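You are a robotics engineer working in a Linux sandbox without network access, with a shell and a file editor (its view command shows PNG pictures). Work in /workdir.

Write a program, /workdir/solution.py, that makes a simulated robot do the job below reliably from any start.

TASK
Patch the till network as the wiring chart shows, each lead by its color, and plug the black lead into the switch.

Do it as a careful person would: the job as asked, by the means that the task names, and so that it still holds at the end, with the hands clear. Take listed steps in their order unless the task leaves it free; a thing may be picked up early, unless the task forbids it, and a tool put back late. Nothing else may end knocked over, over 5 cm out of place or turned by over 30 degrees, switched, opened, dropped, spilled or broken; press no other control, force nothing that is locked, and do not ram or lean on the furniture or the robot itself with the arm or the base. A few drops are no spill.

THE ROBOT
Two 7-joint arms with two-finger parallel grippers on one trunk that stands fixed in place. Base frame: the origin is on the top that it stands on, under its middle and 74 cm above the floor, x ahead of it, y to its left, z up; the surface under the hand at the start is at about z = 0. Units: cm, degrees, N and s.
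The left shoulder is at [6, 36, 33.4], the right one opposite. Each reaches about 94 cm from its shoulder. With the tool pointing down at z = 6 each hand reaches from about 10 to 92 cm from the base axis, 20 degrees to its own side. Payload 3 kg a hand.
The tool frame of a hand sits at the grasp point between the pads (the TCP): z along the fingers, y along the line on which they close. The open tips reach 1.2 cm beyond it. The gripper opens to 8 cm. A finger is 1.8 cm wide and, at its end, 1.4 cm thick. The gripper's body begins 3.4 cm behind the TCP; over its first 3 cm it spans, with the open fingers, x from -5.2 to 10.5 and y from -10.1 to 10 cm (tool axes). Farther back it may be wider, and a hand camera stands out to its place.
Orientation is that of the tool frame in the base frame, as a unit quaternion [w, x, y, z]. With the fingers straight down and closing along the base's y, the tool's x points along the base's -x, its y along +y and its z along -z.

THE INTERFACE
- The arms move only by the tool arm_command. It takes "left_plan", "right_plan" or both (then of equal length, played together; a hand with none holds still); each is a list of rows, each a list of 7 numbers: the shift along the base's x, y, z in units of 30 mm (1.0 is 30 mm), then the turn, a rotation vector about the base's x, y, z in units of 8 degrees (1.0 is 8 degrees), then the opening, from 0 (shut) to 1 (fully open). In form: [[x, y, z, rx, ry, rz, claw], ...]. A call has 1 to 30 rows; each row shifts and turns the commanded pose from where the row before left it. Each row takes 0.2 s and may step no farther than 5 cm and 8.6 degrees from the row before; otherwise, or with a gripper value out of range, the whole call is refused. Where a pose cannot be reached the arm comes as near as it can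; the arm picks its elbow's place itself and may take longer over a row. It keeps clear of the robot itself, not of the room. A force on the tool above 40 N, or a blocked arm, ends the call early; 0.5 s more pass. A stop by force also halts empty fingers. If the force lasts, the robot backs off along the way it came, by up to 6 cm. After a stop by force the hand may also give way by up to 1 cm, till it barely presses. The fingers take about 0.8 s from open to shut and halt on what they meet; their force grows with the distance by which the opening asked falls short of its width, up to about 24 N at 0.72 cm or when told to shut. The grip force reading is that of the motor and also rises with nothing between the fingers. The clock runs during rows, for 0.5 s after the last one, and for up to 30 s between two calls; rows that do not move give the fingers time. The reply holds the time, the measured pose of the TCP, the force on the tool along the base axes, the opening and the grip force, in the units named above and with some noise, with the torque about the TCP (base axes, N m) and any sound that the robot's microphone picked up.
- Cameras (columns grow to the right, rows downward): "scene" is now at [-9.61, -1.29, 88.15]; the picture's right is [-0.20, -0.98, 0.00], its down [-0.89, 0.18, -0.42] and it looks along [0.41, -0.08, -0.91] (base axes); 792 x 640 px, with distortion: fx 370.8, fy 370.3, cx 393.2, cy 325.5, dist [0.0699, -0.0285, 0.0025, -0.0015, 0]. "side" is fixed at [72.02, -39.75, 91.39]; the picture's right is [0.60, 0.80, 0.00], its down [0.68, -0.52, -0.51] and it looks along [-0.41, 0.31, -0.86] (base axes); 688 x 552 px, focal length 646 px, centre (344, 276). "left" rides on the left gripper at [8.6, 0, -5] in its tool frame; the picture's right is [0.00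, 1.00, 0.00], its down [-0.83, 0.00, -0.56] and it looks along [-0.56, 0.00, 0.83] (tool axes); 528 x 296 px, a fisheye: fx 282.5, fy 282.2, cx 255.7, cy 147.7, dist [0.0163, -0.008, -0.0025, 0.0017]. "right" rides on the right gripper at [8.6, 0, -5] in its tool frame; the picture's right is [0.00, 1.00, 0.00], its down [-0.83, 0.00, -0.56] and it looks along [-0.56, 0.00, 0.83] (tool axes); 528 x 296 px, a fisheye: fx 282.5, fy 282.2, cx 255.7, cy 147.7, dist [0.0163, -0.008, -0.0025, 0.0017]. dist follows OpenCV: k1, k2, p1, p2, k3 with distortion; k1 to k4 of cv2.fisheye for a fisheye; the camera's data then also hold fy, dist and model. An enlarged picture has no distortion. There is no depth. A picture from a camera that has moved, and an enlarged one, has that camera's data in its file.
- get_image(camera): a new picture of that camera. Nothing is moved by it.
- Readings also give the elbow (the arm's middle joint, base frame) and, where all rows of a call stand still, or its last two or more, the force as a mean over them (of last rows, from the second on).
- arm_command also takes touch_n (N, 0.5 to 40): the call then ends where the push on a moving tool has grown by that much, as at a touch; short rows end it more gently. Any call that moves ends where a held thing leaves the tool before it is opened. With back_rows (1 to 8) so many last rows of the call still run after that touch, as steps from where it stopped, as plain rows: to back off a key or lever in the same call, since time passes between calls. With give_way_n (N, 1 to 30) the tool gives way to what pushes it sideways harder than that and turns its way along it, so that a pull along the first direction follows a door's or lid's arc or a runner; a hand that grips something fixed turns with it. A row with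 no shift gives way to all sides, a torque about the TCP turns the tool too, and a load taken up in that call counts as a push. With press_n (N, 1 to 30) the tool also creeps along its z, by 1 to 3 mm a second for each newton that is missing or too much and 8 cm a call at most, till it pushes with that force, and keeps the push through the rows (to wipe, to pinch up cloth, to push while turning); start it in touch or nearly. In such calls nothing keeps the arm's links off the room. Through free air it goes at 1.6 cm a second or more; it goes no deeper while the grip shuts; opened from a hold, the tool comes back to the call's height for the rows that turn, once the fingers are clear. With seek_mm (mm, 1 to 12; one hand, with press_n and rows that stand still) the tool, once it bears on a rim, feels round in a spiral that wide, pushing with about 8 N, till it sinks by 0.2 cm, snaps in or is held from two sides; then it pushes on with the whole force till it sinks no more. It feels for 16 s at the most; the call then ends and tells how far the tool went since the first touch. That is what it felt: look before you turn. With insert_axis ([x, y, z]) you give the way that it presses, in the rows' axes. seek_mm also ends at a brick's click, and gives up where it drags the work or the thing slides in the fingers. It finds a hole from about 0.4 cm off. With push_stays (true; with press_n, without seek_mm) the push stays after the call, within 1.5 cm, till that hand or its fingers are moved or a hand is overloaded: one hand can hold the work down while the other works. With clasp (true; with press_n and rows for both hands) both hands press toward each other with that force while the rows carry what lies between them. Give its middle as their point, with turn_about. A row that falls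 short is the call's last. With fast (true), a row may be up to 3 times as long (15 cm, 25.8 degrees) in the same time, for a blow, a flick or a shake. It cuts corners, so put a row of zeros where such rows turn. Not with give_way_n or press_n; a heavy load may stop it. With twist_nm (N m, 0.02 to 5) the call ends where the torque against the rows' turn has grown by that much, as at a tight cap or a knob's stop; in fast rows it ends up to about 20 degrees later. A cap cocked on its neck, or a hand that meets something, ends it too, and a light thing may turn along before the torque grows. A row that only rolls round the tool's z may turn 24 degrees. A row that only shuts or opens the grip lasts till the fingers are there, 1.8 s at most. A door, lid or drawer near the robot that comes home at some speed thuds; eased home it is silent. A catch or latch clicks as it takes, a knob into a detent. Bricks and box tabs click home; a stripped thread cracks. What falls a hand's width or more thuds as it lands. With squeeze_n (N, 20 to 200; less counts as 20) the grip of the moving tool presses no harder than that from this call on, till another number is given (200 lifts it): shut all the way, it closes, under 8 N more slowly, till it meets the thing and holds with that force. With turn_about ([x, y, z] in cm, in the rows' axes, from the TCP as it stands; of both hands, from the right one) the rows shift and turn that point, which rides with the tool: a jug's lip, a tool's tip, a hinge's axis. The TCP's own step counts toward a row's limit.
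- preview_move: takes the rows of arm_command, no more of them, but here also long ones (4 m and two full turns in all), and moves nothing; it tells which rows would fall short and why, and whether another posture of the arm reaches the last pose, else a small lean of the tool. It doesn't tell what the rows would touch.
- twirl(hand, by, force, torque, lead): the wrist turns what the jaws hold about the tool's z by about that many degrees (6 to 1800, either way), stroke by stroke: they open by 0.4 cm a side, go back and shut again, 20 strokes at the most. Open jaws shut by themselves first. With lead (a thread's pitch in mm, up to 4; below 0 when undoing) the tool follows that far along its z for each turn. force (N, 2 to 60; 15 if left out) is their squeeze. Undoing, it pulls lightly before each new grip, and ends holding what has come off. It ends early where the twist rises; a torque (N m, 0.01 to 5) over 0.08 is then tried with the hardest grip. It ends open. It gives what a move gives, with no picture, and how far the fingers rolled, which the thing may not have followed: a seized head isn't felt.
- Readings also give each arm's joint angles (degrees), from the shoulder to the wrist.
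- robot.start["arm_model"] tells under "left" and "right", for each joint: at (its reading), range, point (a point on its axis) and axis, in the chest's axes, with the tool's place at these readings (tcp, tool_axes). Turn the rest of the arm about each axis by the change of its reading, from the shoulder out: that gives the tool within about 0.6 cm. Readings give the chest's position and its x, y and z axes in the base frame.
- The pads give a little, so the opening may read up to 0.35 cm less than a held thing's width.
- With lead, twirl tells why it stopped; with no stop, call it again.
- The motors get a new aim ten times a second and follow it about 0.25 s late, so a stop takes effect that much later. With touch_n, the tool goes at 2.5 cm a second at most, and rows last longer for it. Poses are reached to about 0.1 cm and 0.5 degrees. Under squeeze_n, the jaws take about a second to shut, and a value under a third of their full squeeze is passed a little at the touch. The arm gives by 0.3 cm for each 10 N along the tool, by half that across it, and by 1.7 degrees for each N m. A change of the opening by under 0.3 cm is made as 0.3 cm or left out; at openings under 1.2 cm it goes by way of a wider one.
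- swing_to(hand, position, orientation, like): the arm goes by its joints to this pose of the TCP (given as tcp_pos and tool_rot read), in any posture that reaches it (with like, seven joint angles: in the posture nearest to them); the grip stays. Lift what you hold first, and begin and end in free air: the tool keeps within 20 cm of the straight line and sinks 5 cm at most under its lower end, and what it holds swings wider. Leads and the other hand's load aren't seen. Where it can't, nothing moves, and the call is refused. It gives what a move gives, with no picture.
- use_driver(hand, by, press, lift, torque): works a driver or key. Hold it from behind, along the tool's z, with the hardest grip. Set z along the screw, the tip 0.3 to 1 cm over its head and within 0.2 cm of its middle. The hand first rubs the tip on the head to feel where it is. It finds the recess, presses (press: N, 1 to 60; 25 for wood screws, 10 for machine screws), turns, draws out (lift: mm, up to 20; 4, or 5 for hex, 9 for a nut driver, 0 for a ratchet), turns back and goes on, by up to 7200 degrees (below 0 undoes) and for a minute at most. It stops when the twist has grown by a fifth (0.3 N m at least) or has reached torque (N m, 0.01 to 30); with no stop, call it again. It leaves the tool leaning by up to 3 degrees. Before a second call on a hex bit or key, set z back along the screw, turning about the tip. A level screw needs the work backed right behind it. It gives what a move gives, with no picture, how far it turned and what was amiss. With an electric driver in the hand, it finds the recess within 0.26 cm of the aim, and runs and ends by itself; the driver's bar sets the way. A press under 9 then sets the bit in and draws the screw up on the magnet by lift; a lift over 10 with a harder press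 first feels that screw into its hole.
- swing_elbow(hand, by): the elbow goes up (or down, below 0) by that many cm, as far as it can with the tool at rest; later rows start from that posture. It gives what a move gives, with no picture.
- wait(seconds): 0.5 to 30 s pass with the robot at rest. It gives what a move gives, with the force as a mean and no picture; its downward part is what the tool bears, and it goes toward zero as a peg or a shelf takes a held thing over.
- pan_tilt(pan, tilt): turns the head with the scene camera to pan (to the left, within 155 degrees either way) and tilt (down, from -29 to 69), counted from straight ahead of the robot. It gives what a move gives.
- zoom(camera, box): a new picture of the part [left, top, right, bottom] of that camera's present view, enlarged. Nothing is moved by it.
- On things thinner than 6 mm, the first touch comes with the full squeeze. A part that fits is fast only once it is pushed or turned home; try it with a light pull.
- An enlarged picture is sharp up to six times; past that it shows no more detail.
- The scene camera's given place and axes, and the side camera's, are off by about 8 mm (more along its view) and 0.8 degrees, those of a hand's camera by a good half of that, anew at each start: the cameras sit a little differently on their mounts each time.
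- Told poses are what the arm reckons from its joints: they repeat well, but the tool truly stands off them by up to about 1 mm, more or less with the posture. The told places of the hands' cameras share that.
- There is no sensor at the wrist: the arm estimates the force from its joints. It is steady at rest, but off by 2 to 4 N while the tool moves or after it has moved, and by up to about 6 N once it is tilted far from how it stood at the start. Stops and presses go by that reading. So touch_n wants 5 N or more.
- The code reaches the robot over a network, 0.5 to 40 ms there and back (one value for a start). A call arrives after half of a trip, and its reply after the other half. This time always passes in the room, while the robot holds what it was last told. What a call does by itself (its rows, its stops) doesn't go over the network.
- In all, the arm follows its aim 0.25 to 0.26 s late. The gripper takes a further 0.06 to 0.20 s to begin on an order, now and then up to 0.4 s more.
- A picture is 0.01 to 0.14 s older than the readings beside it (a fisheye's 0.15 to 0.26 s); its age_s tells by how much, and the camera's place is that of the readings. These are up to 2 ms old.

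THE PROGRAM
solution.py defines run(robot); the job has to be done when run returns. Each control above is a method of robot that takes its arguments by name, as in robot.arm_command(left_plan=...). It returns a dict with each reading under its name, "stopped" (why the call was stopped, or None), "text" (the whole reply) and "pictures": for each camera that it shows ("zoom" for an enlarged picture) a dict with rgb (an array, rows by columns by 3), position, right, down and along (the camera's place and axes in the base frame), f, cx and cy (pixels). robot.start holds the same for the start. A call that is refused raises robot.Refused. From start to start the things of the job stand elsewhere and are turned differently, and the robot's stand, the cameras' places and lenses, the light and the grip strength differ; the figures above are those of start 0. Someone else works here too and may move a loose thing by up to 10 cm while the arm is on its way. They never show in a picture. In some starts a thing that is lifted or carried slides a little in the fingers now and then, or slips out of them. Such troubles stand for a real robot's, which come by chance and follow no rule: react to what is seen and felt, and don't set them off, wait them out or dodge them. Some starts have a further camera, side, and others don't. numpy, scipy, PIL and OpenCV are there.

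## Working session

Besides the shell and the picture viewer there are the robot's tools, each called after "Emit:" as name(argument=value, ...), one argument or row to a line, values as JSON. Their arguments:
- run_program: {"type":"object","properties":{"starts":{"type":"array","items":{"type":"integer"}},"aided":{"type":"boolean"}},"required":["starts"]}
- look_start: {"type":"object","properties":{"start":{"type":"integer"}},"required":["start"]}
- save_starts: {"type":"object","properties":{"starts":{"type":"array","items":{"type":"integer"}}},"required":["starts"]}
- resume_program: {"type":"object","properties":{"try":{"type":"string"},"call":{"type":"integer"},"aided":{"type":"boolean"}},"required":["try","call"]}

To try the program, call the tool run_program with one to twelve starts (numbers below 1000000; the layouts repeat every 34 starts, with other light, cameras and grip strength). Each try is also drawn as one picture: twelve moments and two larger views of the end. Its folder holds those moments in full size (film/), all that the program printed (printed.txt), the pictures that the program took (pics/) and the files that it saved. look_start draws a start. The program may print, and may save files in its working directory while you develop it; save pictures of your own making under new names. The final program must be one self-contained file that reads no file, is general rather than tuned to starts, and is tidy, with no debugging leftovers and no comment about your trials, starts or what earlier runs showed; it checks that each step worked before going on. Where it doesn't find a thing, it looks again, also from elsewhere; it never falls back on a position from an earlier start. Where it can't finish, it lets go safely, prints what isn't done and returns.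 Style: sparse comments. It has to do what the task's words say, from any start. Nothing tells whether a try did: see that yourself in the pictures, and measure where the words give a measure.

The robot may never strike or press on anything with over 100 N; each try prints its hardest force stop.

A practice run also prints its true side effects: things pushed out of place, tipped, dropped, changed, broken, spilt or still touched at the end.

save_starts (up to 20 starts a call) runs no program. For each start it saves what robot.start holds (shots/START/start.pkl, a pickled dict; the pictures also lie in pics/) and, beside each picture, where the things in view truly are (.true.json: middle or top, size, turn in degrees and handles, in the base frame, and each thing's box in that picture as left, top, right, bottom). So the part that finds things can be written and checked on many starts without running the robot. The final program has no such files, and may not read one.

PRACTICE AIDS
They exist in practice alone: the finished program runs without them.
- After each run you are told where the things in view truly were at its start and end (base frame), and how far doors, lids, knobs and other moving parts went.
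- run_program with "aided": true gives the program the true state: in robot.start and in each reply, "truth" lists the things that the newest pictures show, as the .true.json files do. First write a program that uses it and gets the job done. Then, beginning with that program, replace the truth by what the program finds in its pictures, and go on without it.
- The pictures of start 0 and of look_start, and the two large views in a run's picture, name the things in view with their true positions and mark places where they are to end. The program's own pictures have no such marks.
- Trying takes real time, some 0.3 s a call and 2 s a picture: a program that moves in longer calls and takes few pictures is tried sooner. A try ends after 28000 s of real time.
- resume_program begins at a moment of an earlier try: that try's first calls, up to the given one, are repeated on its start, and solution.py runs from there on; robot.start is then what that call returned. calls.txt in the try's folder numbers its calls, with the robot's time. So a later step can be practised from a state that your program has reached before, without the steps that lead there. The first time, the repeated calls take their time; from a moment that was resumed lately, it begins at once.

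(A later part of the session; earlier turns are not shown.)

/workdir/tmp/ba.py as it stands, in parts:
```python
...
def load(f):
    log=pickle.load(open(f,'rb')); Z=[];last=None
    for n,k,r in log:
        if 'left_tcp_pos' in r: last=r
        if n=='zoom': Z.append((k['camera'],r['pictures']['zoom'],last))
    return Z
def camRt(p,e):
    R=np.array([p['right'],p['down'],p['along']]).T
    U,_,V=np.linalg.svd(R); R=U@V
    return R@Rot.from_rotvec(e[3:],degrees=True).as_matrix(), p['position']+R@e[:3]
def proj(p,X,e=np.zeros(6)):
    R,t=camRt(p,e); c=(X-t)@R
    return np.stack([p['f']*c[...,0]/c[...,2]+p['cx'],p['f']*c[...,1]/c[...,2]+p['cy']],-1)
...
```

View /workdir/tmp/a.png

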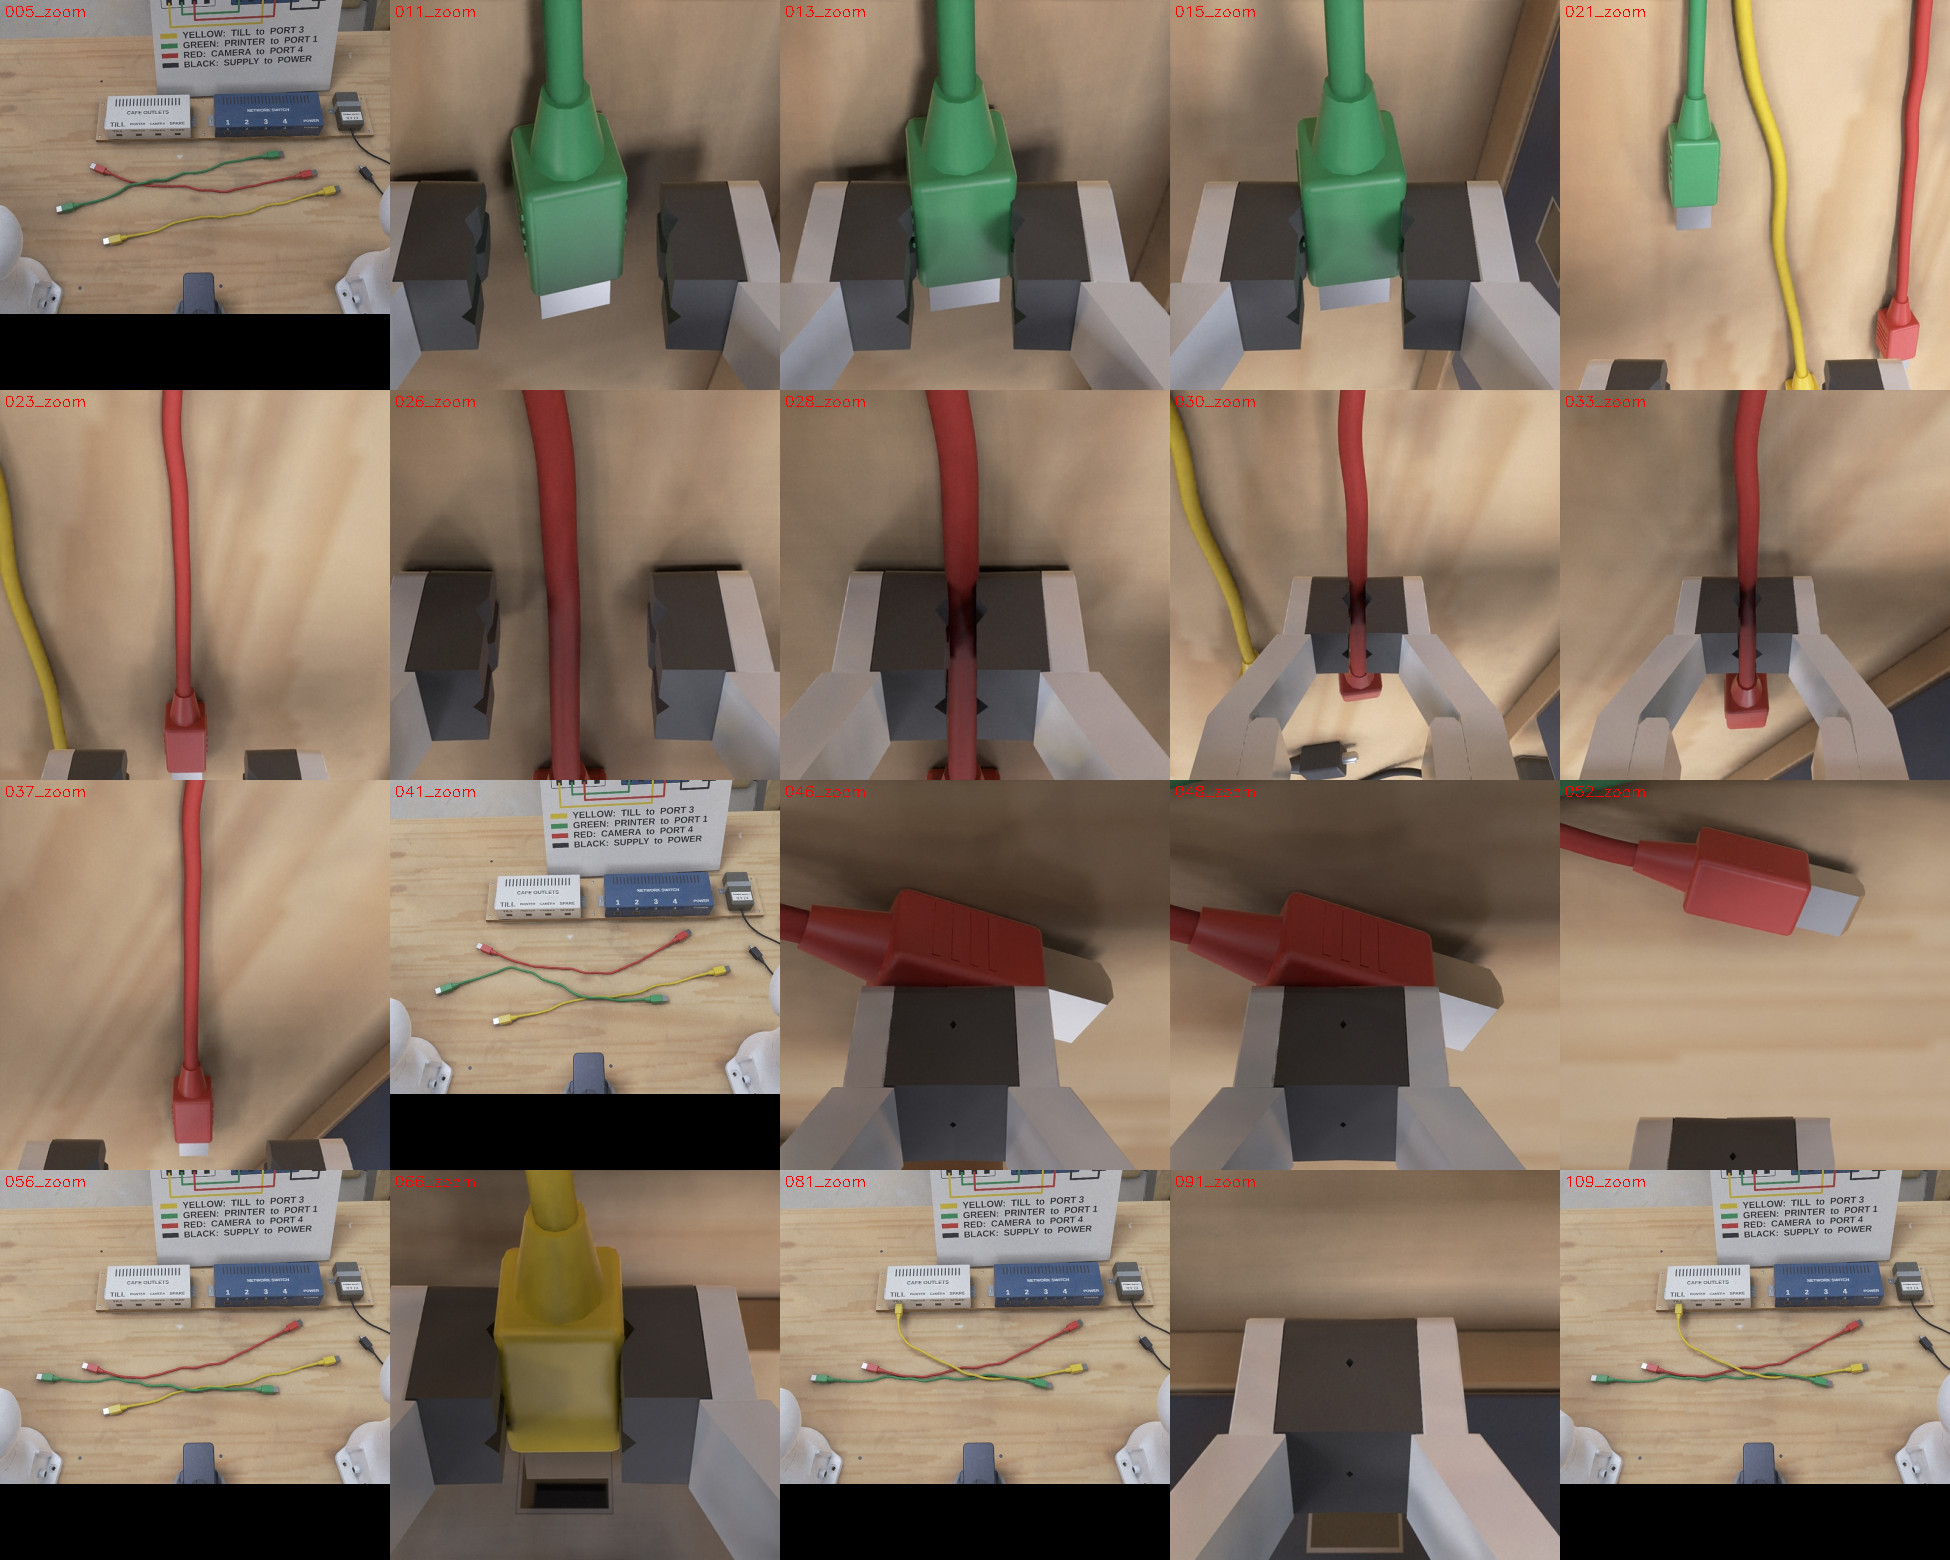

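```bash
cd /workdir; df -h . | tail -1; cat > tmp/geo.py <<'E'
import sys; sys.path.insert(0,'tmp')
from ba import *
import json
P='runs/003_start0/pics/'
def pic(f):
    j=json.load(open(f+'.json')); j={k:(np.array(v) if isinstance(v,list) else v) for k,v in j.items()}; j['rgb']=cv2.imread(f+'.png')[...,::-1]; return j
a,b=pic(P+'002_zoom'),pic(P+'003_zoom')
Y=-np.array([0,4.4,8.8,13.2,24.4,28.6,32.8,37,42.8])
obs=[(a,0,975-792,391),(a,1,1078-792,371),(a,2,1180-792,351),(a,3,1281-792,331),(a,4,1536-792,280),(b,4,121,1016-639),(b,5,200,1000-639),(b,6,277,985-639),(b,7,354,969-639),(b,8,460,948-639)]
O=np.array([39.43,17.08,0])
def res(e): return np.r_[np.concatenate([(proj(p,O+[0,Y[k],3.4],e)-[u,v])/1.0 for p,k,u,v in obs]),e[:3]/0.6,e[3:]/0.5]
e=least_squares(res,np.zeros(6)).x; print(e,np.round(res(e),1))
def pl(p,u,v,z):
    R,t=camRt(p,e); d=R@[(u-p['cx'])/p['f'],(v-p['cy'])/p['f'],1]; return np.round(t+d*(z-t[2])/d[2]-O,2)
for n,p,u,v,z in [('o fl',a,889-792,372,6),('o fr',a,1348-792,282,6),('o bl',a,877-792,197,6),('o br',a,1307-792,117,6),('brd fl',a,856-792,438,1.2),('brd bl',a,836-792,228,1.2),('s fl',b,66,997-639,6),('s fr',b,514,909-639,6),('s bl',b,38,858-639,6),('s br',b,471,779-639,6),('brd fr',b,721,918-639,1.2),('brd br',b,660,764-639,1.2),('sup fl',b,578,922-639,1.2),('sup fr',b,664,907-639,1.2),('exit',b,626,908-639,2.6),('chart',b,513,761-639,0.3)]: print(n,pl(p,u,v,z))
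# mast from several side pictures
ims=[]
for s in (0,3,7,8,12,20):
    st=pickle.load(open(f'shots/{s}/start.pkl','rb')); p=st['pictures']['side']; im=p['rgb'].copy()
    for z in (0,5,10,15,20,30):
        th=np.linspace(0,2*np.pi,40)
        for c,r in (((0,0),5),((6,36),10),((6,-36),10)):
            if r==10 and z not in (0,15): continue
            uv=proj(p,np.stack([c[0]+r*np.cos(th),c[1]+r*np.sin(th),th*0+z],1))
            cv2.polylines(im,[uv.astype(np.int32)],True,(255,0,0),1)
    print(s,p['position']); ims.append(cv2.resize(im,(620,498)))
cv2.imwrite('tmp/a.png',np.vstack([np.hstack(ims[:3]),np.hstack(ims[3:])])[...,::-1])
E
python3 tmp/geo.py
```

```text
/dev/vda        252G  1.8G   80G   3% /
[-0.48766775 -0.51664534  0.81026663  0.38983188 -0.73840773  1.11482994] [ 0.2  0.2 -0.1 -0.1 -0.1 -0.2  0.2 -0.3 -0.   0.4  0.5 -0.6 -0.5 -0.
  0.  -0.4  0.1  0.4 -0.3  0.5 -0.8 -0.9  1.4  0.8 -1.5  2.2]
o fl [0.21 2.87 6.  ]
o fr [  0.2  -16.46   6.  ]
o bl [8.89 2.7  6.  ]
o br [  8.79 -16.09   6.  ]
brd fl [0.12 5.76 1.2 ]
brd bl [11.    5.88  1.2 ]
s fl [  0.21 -21.65   6.  ]
s fr [  0.21 -45.46   6.  ]
s bl [  8.93 -21.81   6.  ]
s br [  8.71 -45.61   6.  ]
brd fr [-5.000e-02 -5.793e+01  1.200e+00]
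brd br [ 10.62 -58.05   1.2 ]
sup fl [  1.45 -50.24   1.2 ]
sup fr [  1.33 -55.13   1.2 ]
exit [  0.93 -52.51   2.6 ]
chart [ 13.36 -50.27   0.3 ]
0 [ 72.02 -39.75  91.39]
3 [ 5.24 90.31 38.3 ]
7 [  75.71 -119.26   78.97]
8 [ -7.11 -25.61  81.2 ]
12 [ 16.84 -81.66  35.03]
20 [18.82 82.32 70.75]
```

View /workdir/tmp/a.png

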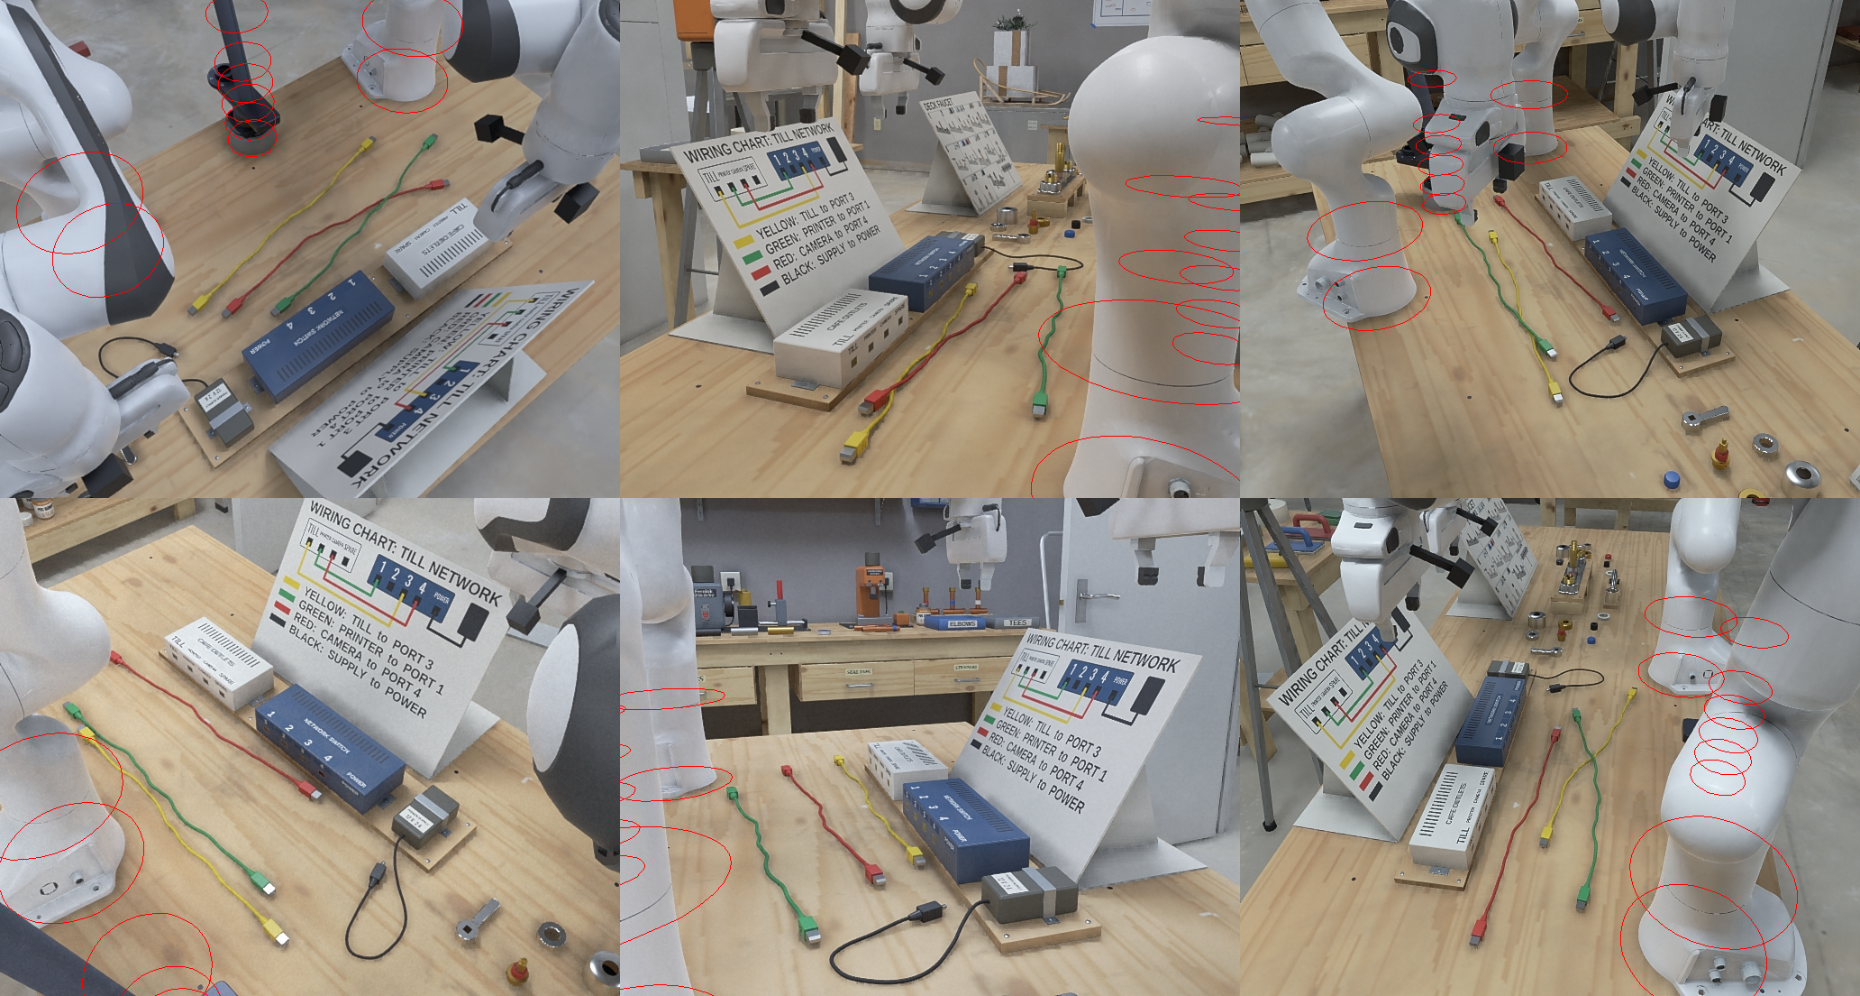

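```bash
cd /workdir; ls -la . tmp runs shots/0 shots/0/pics; cat tmp/lib1.py; cat tmp/ba.py
```

```text
.:
total 36
drwxr-xr-x  7 agent agent 4096 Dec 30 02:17 .
drwxr-xr-x 22 root  root  4096 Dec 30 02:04 ..
drwxr-xr-x  2 agent agent 4096 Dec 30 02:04 pics
drwxr-xr-x  7 agent agent 4096 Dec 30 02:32 runs
drwxr-xr-x 36 agent agent 4096 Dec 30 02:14 shots
-rw-r--r--  1 agent agent 5356 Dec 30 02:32 solution.py
drwxr-xr-x  3 agent agent 4096 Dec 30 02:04 start0
drwxr-xr-x  2 agent agent 4096 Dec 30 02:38 tmp

runs:
total 28
drwxr-xr-x 7 agent agent 4096 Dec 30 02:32 .
drwxr-xr-x 7 agent agent 4096 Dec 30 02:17 ..
drwxr-xr-x 4 agent agent 4096 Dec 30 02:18 003_start0
drwxr-xr-x 4 agent agent 4096 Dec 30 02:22 004_start0
drwxr-xr-x 4 agent agent 4096 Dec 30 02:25 005_start0
drwxr-xr-x 4 agent agent 4096 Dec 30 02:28 006_start0
drwxr-xr-x 4 agent agent 4096 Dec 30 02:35 007_start0

shots/0:
total 3532
drwxr-xr-x  3 agent agent    4096 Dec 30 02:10 .
drwxr-xr-x 36 agent agent    4096 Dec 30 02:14 ..
drwxr-xr-x  2 agent agent    4096 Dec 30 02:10 pics
-rw-r--r--  1 agent agent 3603113 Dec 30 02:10 start.pkl

shots/0/pics:
total 1736
drwxr-xr-x 2 agent agent   4096 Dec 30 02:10 .
drwxr-xr-x 3 agent agent   4096 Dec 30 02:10 ..
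-rw-r--r-- 1 agent agent    268 Jan  1  1970 000_left.json
-rw-r--r-- 1 agent agent 219312 Jan  1  1970 000_left.png
-rw-r--r-- 1 agent agent   2643 Jan  1  1970 000_left.true.json
-rw-r--r-- 1 agent agent    271 Jan  1  1970 000_right.json
-rw-r--r-- 1 agent agent 206268 Jan  1  1970 000_right.png
-rw-r--r-- 1 agent agent   2650 Jan  1  1970 000_right.true.json
-rw-r--r-- 1 agent agent    274 Jan  1  1970 000_scene.json
-rw-r--r-- 1 agent agent 800748 Jan  1  1970 000_scene.png
-rw-r--r-- 1 agent agent   2741 Jan  1  1970 000_scene.true.json
-rw-r--r-- 1 agent agent    195 Jan  1  1970 000_side.json
-rw-r--r-- 1 agent agent 500024 Jan  1  1970 000_side.png
-rw-r--r-- 1 agent agent   2682 Jan  1  1970 000_side.true.json

tmp:
total 30204
drwxr-xr-x 2 agent agent    4096 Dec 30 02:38 .
drwxr-xr-x 7 agent agent    4096 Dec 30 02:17 ..
-rw-r--r-- 1 agent agent 2763701 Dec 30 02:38 a.png
-rw-r--r-- 1 agent agent 2639521 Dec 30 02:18 b.png
-rw-r--r-- 1 agent agent    3952 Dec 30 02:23 ba.py
-rw-r--r-- 1 agent agent     543 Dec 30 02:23 ba0.pkl
-rw-r--r-- 1 agent agent 1536772 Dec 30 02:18 c.png
-rw-r--r-- 1 agent agent    1993 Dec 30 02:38 geo.py
-rw-r--r-- 1 agent agent    1412 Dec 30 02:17 lib0.py
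-rw-r--r-- 1 agent agent    2436 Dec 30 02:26 lib1.py
-rw-r--r-- 1 agent agent 2905455 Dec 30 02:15 m0.png
-rw-r--r-- 1 agent agent 2786143 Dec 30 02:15 m1.png
-rw-r--r-- 1 agent agent 2955686 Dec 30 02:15 m2.png
-rw-r--r-- 1 agent agent 2874469 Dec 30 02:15 m3.png
-rw-r--r-- 1 agent agent 2936881 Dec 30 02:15 m4.png
-rw-r--r-- 1 agent agent 1833083 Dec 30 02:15 m5.png
-rw-r--r-- 1 agent agent     796 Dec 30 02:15 mont.py
-rw-r--r-- 1 agent agent    1222 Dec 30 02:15 mont2.py
-rw-r--r-- 1 agent agent 2693150 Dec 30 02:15 o0.png
-rw-r--r-- 1 agent agent 2683528 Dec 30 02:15 o1.png
-rw-r--r-- 1 agent agent 2237367 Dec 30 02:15 o2.png
-rw-r--r-- 1 agent agent    1209 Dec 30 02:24 pl.py
-rw-r--r-- 1 agent agent    1588 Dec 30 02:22 rect.py
-rw-r--r-- 1 agent agent     624 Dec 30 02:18 tile.py
-rw-r--r-- 1 agent agent    1306 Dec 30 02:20 tri.py
import numpy as np, cv2, pickle, time
from scipy.spatial.transform import Rotation as Rot

def quat(q): return Rot.from_quat([q[1],q[2],q[3],q[0]])
DOWN=Rot.from_quat([0,1,0,0])
def down(yaw=0,pitch=0,roll=0):
    return Rot.from_euler('ZYX',[yaw,-pitch,roll],degrees=True)*DOWN
def uv(a): return np.array([np.cos(np.radians(a)),np.sin(np.radians(a)),0])
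class B:
    def __init__(s,robot):
        s.r=robot; s.last=robot.start; s.log=[]; s.cmd={h:s.pose(h) for h in ('left','right')}; s.w={h:(1.0 if s.last[h+'_gripper_width']>7 else 0.0) for h in ('left','right')}
    def pose(s,h): return np.array(s.last[h+'_tcp_pos'],float),quat(s.last[h+'_tool_rot'])
    def call(s,name,**k):
        r=getattr(s.r,name)(**k)
        if 'left_tcp_pos' in r: s.last=r
        s.log.append((name,k,r))
        return r
    def show(s,r,h,tag=''): print(len(s.log),tag,r[h+'_tcp_pos'],'F',r[h+'_contact_force'],'T',r[h+'_torque'],'w',r[h+'_gripper_width'],r[h+'_grasp_force'],r['stopped'],r['time_s'],[l for l in r['text'].split('\n') if not l.startswith(('left_','right_','chest','head','time','left joints','right joints'))])
    def go(s,h,p,R=None,w=None,step=4.0,rest=0,**k):
        p0,R0=s.cmd[h]
        if R is None: R=R0
        if w is not None: s.w[h]=w
        p=np.array(p,float)
        d=p-p0; rv=(R*R0.inv()).as_rotvec(degrees=True)
        n=int(max(1,np.ceil(np.linalg.norm(d)/step),np.ceil(np.linalg.norm(rv)/8)))
        rows=[[*(d/n/3),*(rv/n/8),s.w[h]] for _ in range(n)]+[[0]*6+[s.w[h]]]*rest
        rows=[[float(x) for x in r] for r in rows]
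        for i in range(0,len(rows),30):
            r=s.call('arm_command',**{h+'_plan':rows[i:i+30]},**k)
        p1,R1=s.pose(h)
        s.cmd[h]=(p,R) if not r['stopped'] and np.linalg.norm(p1-p)<1 and not k.get('press_n') else (p1,R1)
        s.show(r,h,f"go {h} err {np.round(p1-p,2)} {np.round((R1*R.inv()).as_rotvec(degrees=True),1)} q {np.round(r[h+'_joint angles']).astype(int)}")
        return r
    def by(s,h,d,**k): return s.go(h,s.cmd[h][0]+d,**k)
    def zoom(s,h,cx=256,cy=148,n=264):
        return s.call('zoom',camera=h,box=[cx-n/2,cy-2,cx+n/2,cy+2])
    def truth(s,r):
        t=r['truth']; t=t['things'] if isinstance(t,dict) else t
        t=[x for x in t if 'plug' in x['name']]
        print('  truth',[(x['name'][0],x['centre'],x['yaw'],x['tilt'],x['foot_top_z']) for x in t]); return t
    def save(s):
        pickle.dump(s.log,open('log.pkl','wb'))
import pickle, numpy as np, cv2, sys
from scipy.spatial.transform import Rotation as Rot
from scipy.optimize import least_squares
from scipy import ndimage as ndi
sys.path.insert(0,'tmp')
def quat(q): return Rot.from_quat([q[1],q[2],q[3],q[0]])
def load(f):
    log=pickle.load(open(f,'rb')); Z=[];last=None
    for n,k,r in log:
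        if 'left_tcp_pos' in r: last=r
        if n=='zoom': Z.append((k['camera'],r['pictures']['zoom'],last))
    return Z
def camRt(p,e):
    R=np.array([p['right'],p['down'],p['along']]).T
    U,_,V=np.linalg.svd(R); R=U@V
    return R@Rot.from_rotvec(e[3:],degrees=True).as_matrix(), p['position']+R@e[:3]
def proj(p,X,e=np.zeros(6)):
    R,t=camRt(p,e); c=(X-t)@R
    return np.stack([p['f']*c[...,0]/c[...,2]+p['cx'],p['f']*c[...,1]/c[...,2]+p['cy']],-1)
S=0.02
def patch(p,e,C,hw,hh):
    ys=-np.arange(-round(hw/S),round(hw/S)+1)*S; zs=-np.arange(-round(hh/S),round(hh/S)+1)*S
    X=C+np.stack(np.broadcast_arrays(0.,ys[None,:],zs[:,None]),-1)
    uv=proj(p,X,e).astype(np.float32)
    g=np.log(p['rgb'].astype(np.float32).mean(2)+10)
    ok=(uv.min()>0)&(uv.max()<527)
    return cv2.remap(g,uv[...,0],uv[...,1],cv2.INTER_CUBIC),ok
def peak(a):
    i=int(np.clip(np.argmax(a),1,len(a)-2)); d=a[i-1]-2*a[i]+a[i+1]
    return i+(0.5*(a[i-1]-a[i+1])/d if d<0 else 0)
def find(p,e,C,rng,rnd=False):
    w,h=(0.33,0.33) if rnd else (0.645,0.46)
    g,ok=patch(p,e,C,w+rng[0]+.15,h+rng[1]+.15)
    gx=ndi.gaussian_filter(g,1.5,order=(0,1)); gy=ndi.gaussian_filter(g,1.5,order=(1,0))
    n=(9 if rnd else 35)
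    ax=ndi.uniform_filter1d(gx,n,0); ay=ndi.uniform_filter1d(gy,n,1)
    a,b=round(w/S),round(h/S)
    mx=lambda v,ax: ndi.maximum_filter1d(v,5,ax)
    sc=np.minimum.reduce([np.roll(mx(-ax,1),a,1),np.roll(mx(ax,1),-a,1),np.roll(mx(-ay,0),b,0),np.roll(mx(ay,0),-b,0)])
    sc=ndi.gaussian_filter(sc,1.5)
    sc[:b+6]=0;sc[-b-6:]=0;sc[:,:a+6]=0;sc[:,-a-6:]=0
    i,j=np.unravel_index(np.argmax(sc),sc.shape)
    if sc[i,j]<0.02: return None
    L=j-a-5+peak(-ax[i,j-a-5:j-a+6]); R=j+a-5+peak(ax[i,j+a-5:j+a+6])
    T=i-b-5+peak(-ay[i-b-5:i-b+6,j]); B=i+b-5+peak(ay[i+b-5:i+b+6,j])
    X=C+np.array([0,-((L+R)/2-(g.shape[1]-1)/2)*S,-((T+B)/2-(g.shape[0]-1)/2)*S])
    uv=proj(p,X,e)
    if uv.min()<25 or uv.max()>503: return None
    return uv,(R-L)*S,(B-T)*S,sc[i,j]
if __name__=='__main__':
    Z=load('runs/004_start0/log.pkl')[7:33]
    Y=np.array([16.9,12.45,8.05,3.65,-7.4,-11.65,-15.9,-20.1,-25.9])
    P=np.array([[40.5,y,3.3] for y in Y]); E={'left':np.zeros(6),'right':np.zeros(6)}
    for it in range(3):
        obs=[]
        for vi,(h,p,l) in enumerate(Z):
            y0=l[h+'_tcp_pos'][1]
            for k in range(9):
                if (k<4)!=(y0>0) : continue
                C=P[k]-[0,0,0.9 if (it==0 and h=='right') else 0]
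                r=find(p,E[h],C,(0.9,0.9) if it==0 else (0.2,0.3),k==8)
                if r: obs.append((vi,k,r))
        def res(x):
            out=[]
            Q=np.stack([x[12]+x[13]*x[15:24]/20,x[15:24],np.full(9,x[14])],1)
            Q[4:,0]+=x[24]; Q[4:,2]+=x[25]; Q[8,2]+=x[26]
            for vi,k,r in obs:
                h,p,l=Z[vi]; e=x[:6] if h=='left' else x[6:12]
                d=np.linalg.norm(Q[k]-p['position'])
                out.append((proj(p,Q[k],e)-r[0])*d/p['f'])
            res.Q=Q
            return np.concatenate(out)
        x=least_squares(res,np.r_[E['left'],E['right'],40.5,0,3.3,P[:,1],0,0,0],loss='soft_l1',f_scale=0.03).x
        r=res(x); P=res.Q; E={'left':x[:6],'right':x[6:12]}
        print(len(obs),'rms',np.sqrt(np.mean(r**2)),np.median(abs(r)),np.round(x[:12],3)); print(np.round(P,3).T, np.round(np.diff(P[:,1]),3))
    r=r.reshape(-1,2)
    for vi in range(26):
        m=[i for i,o in enumerate(obs) if o[0]==vi]
        print(vi,len(m),np.round(r[m].mean(0),3),np.round(r[m].std(0),3),np.round([obs[i][2][1] for i in m],2),np.round([obs[i][2][2] for i in m],2))
    pickle.dump((E,P),open('tmp/ba0.pkl','wb'))
```

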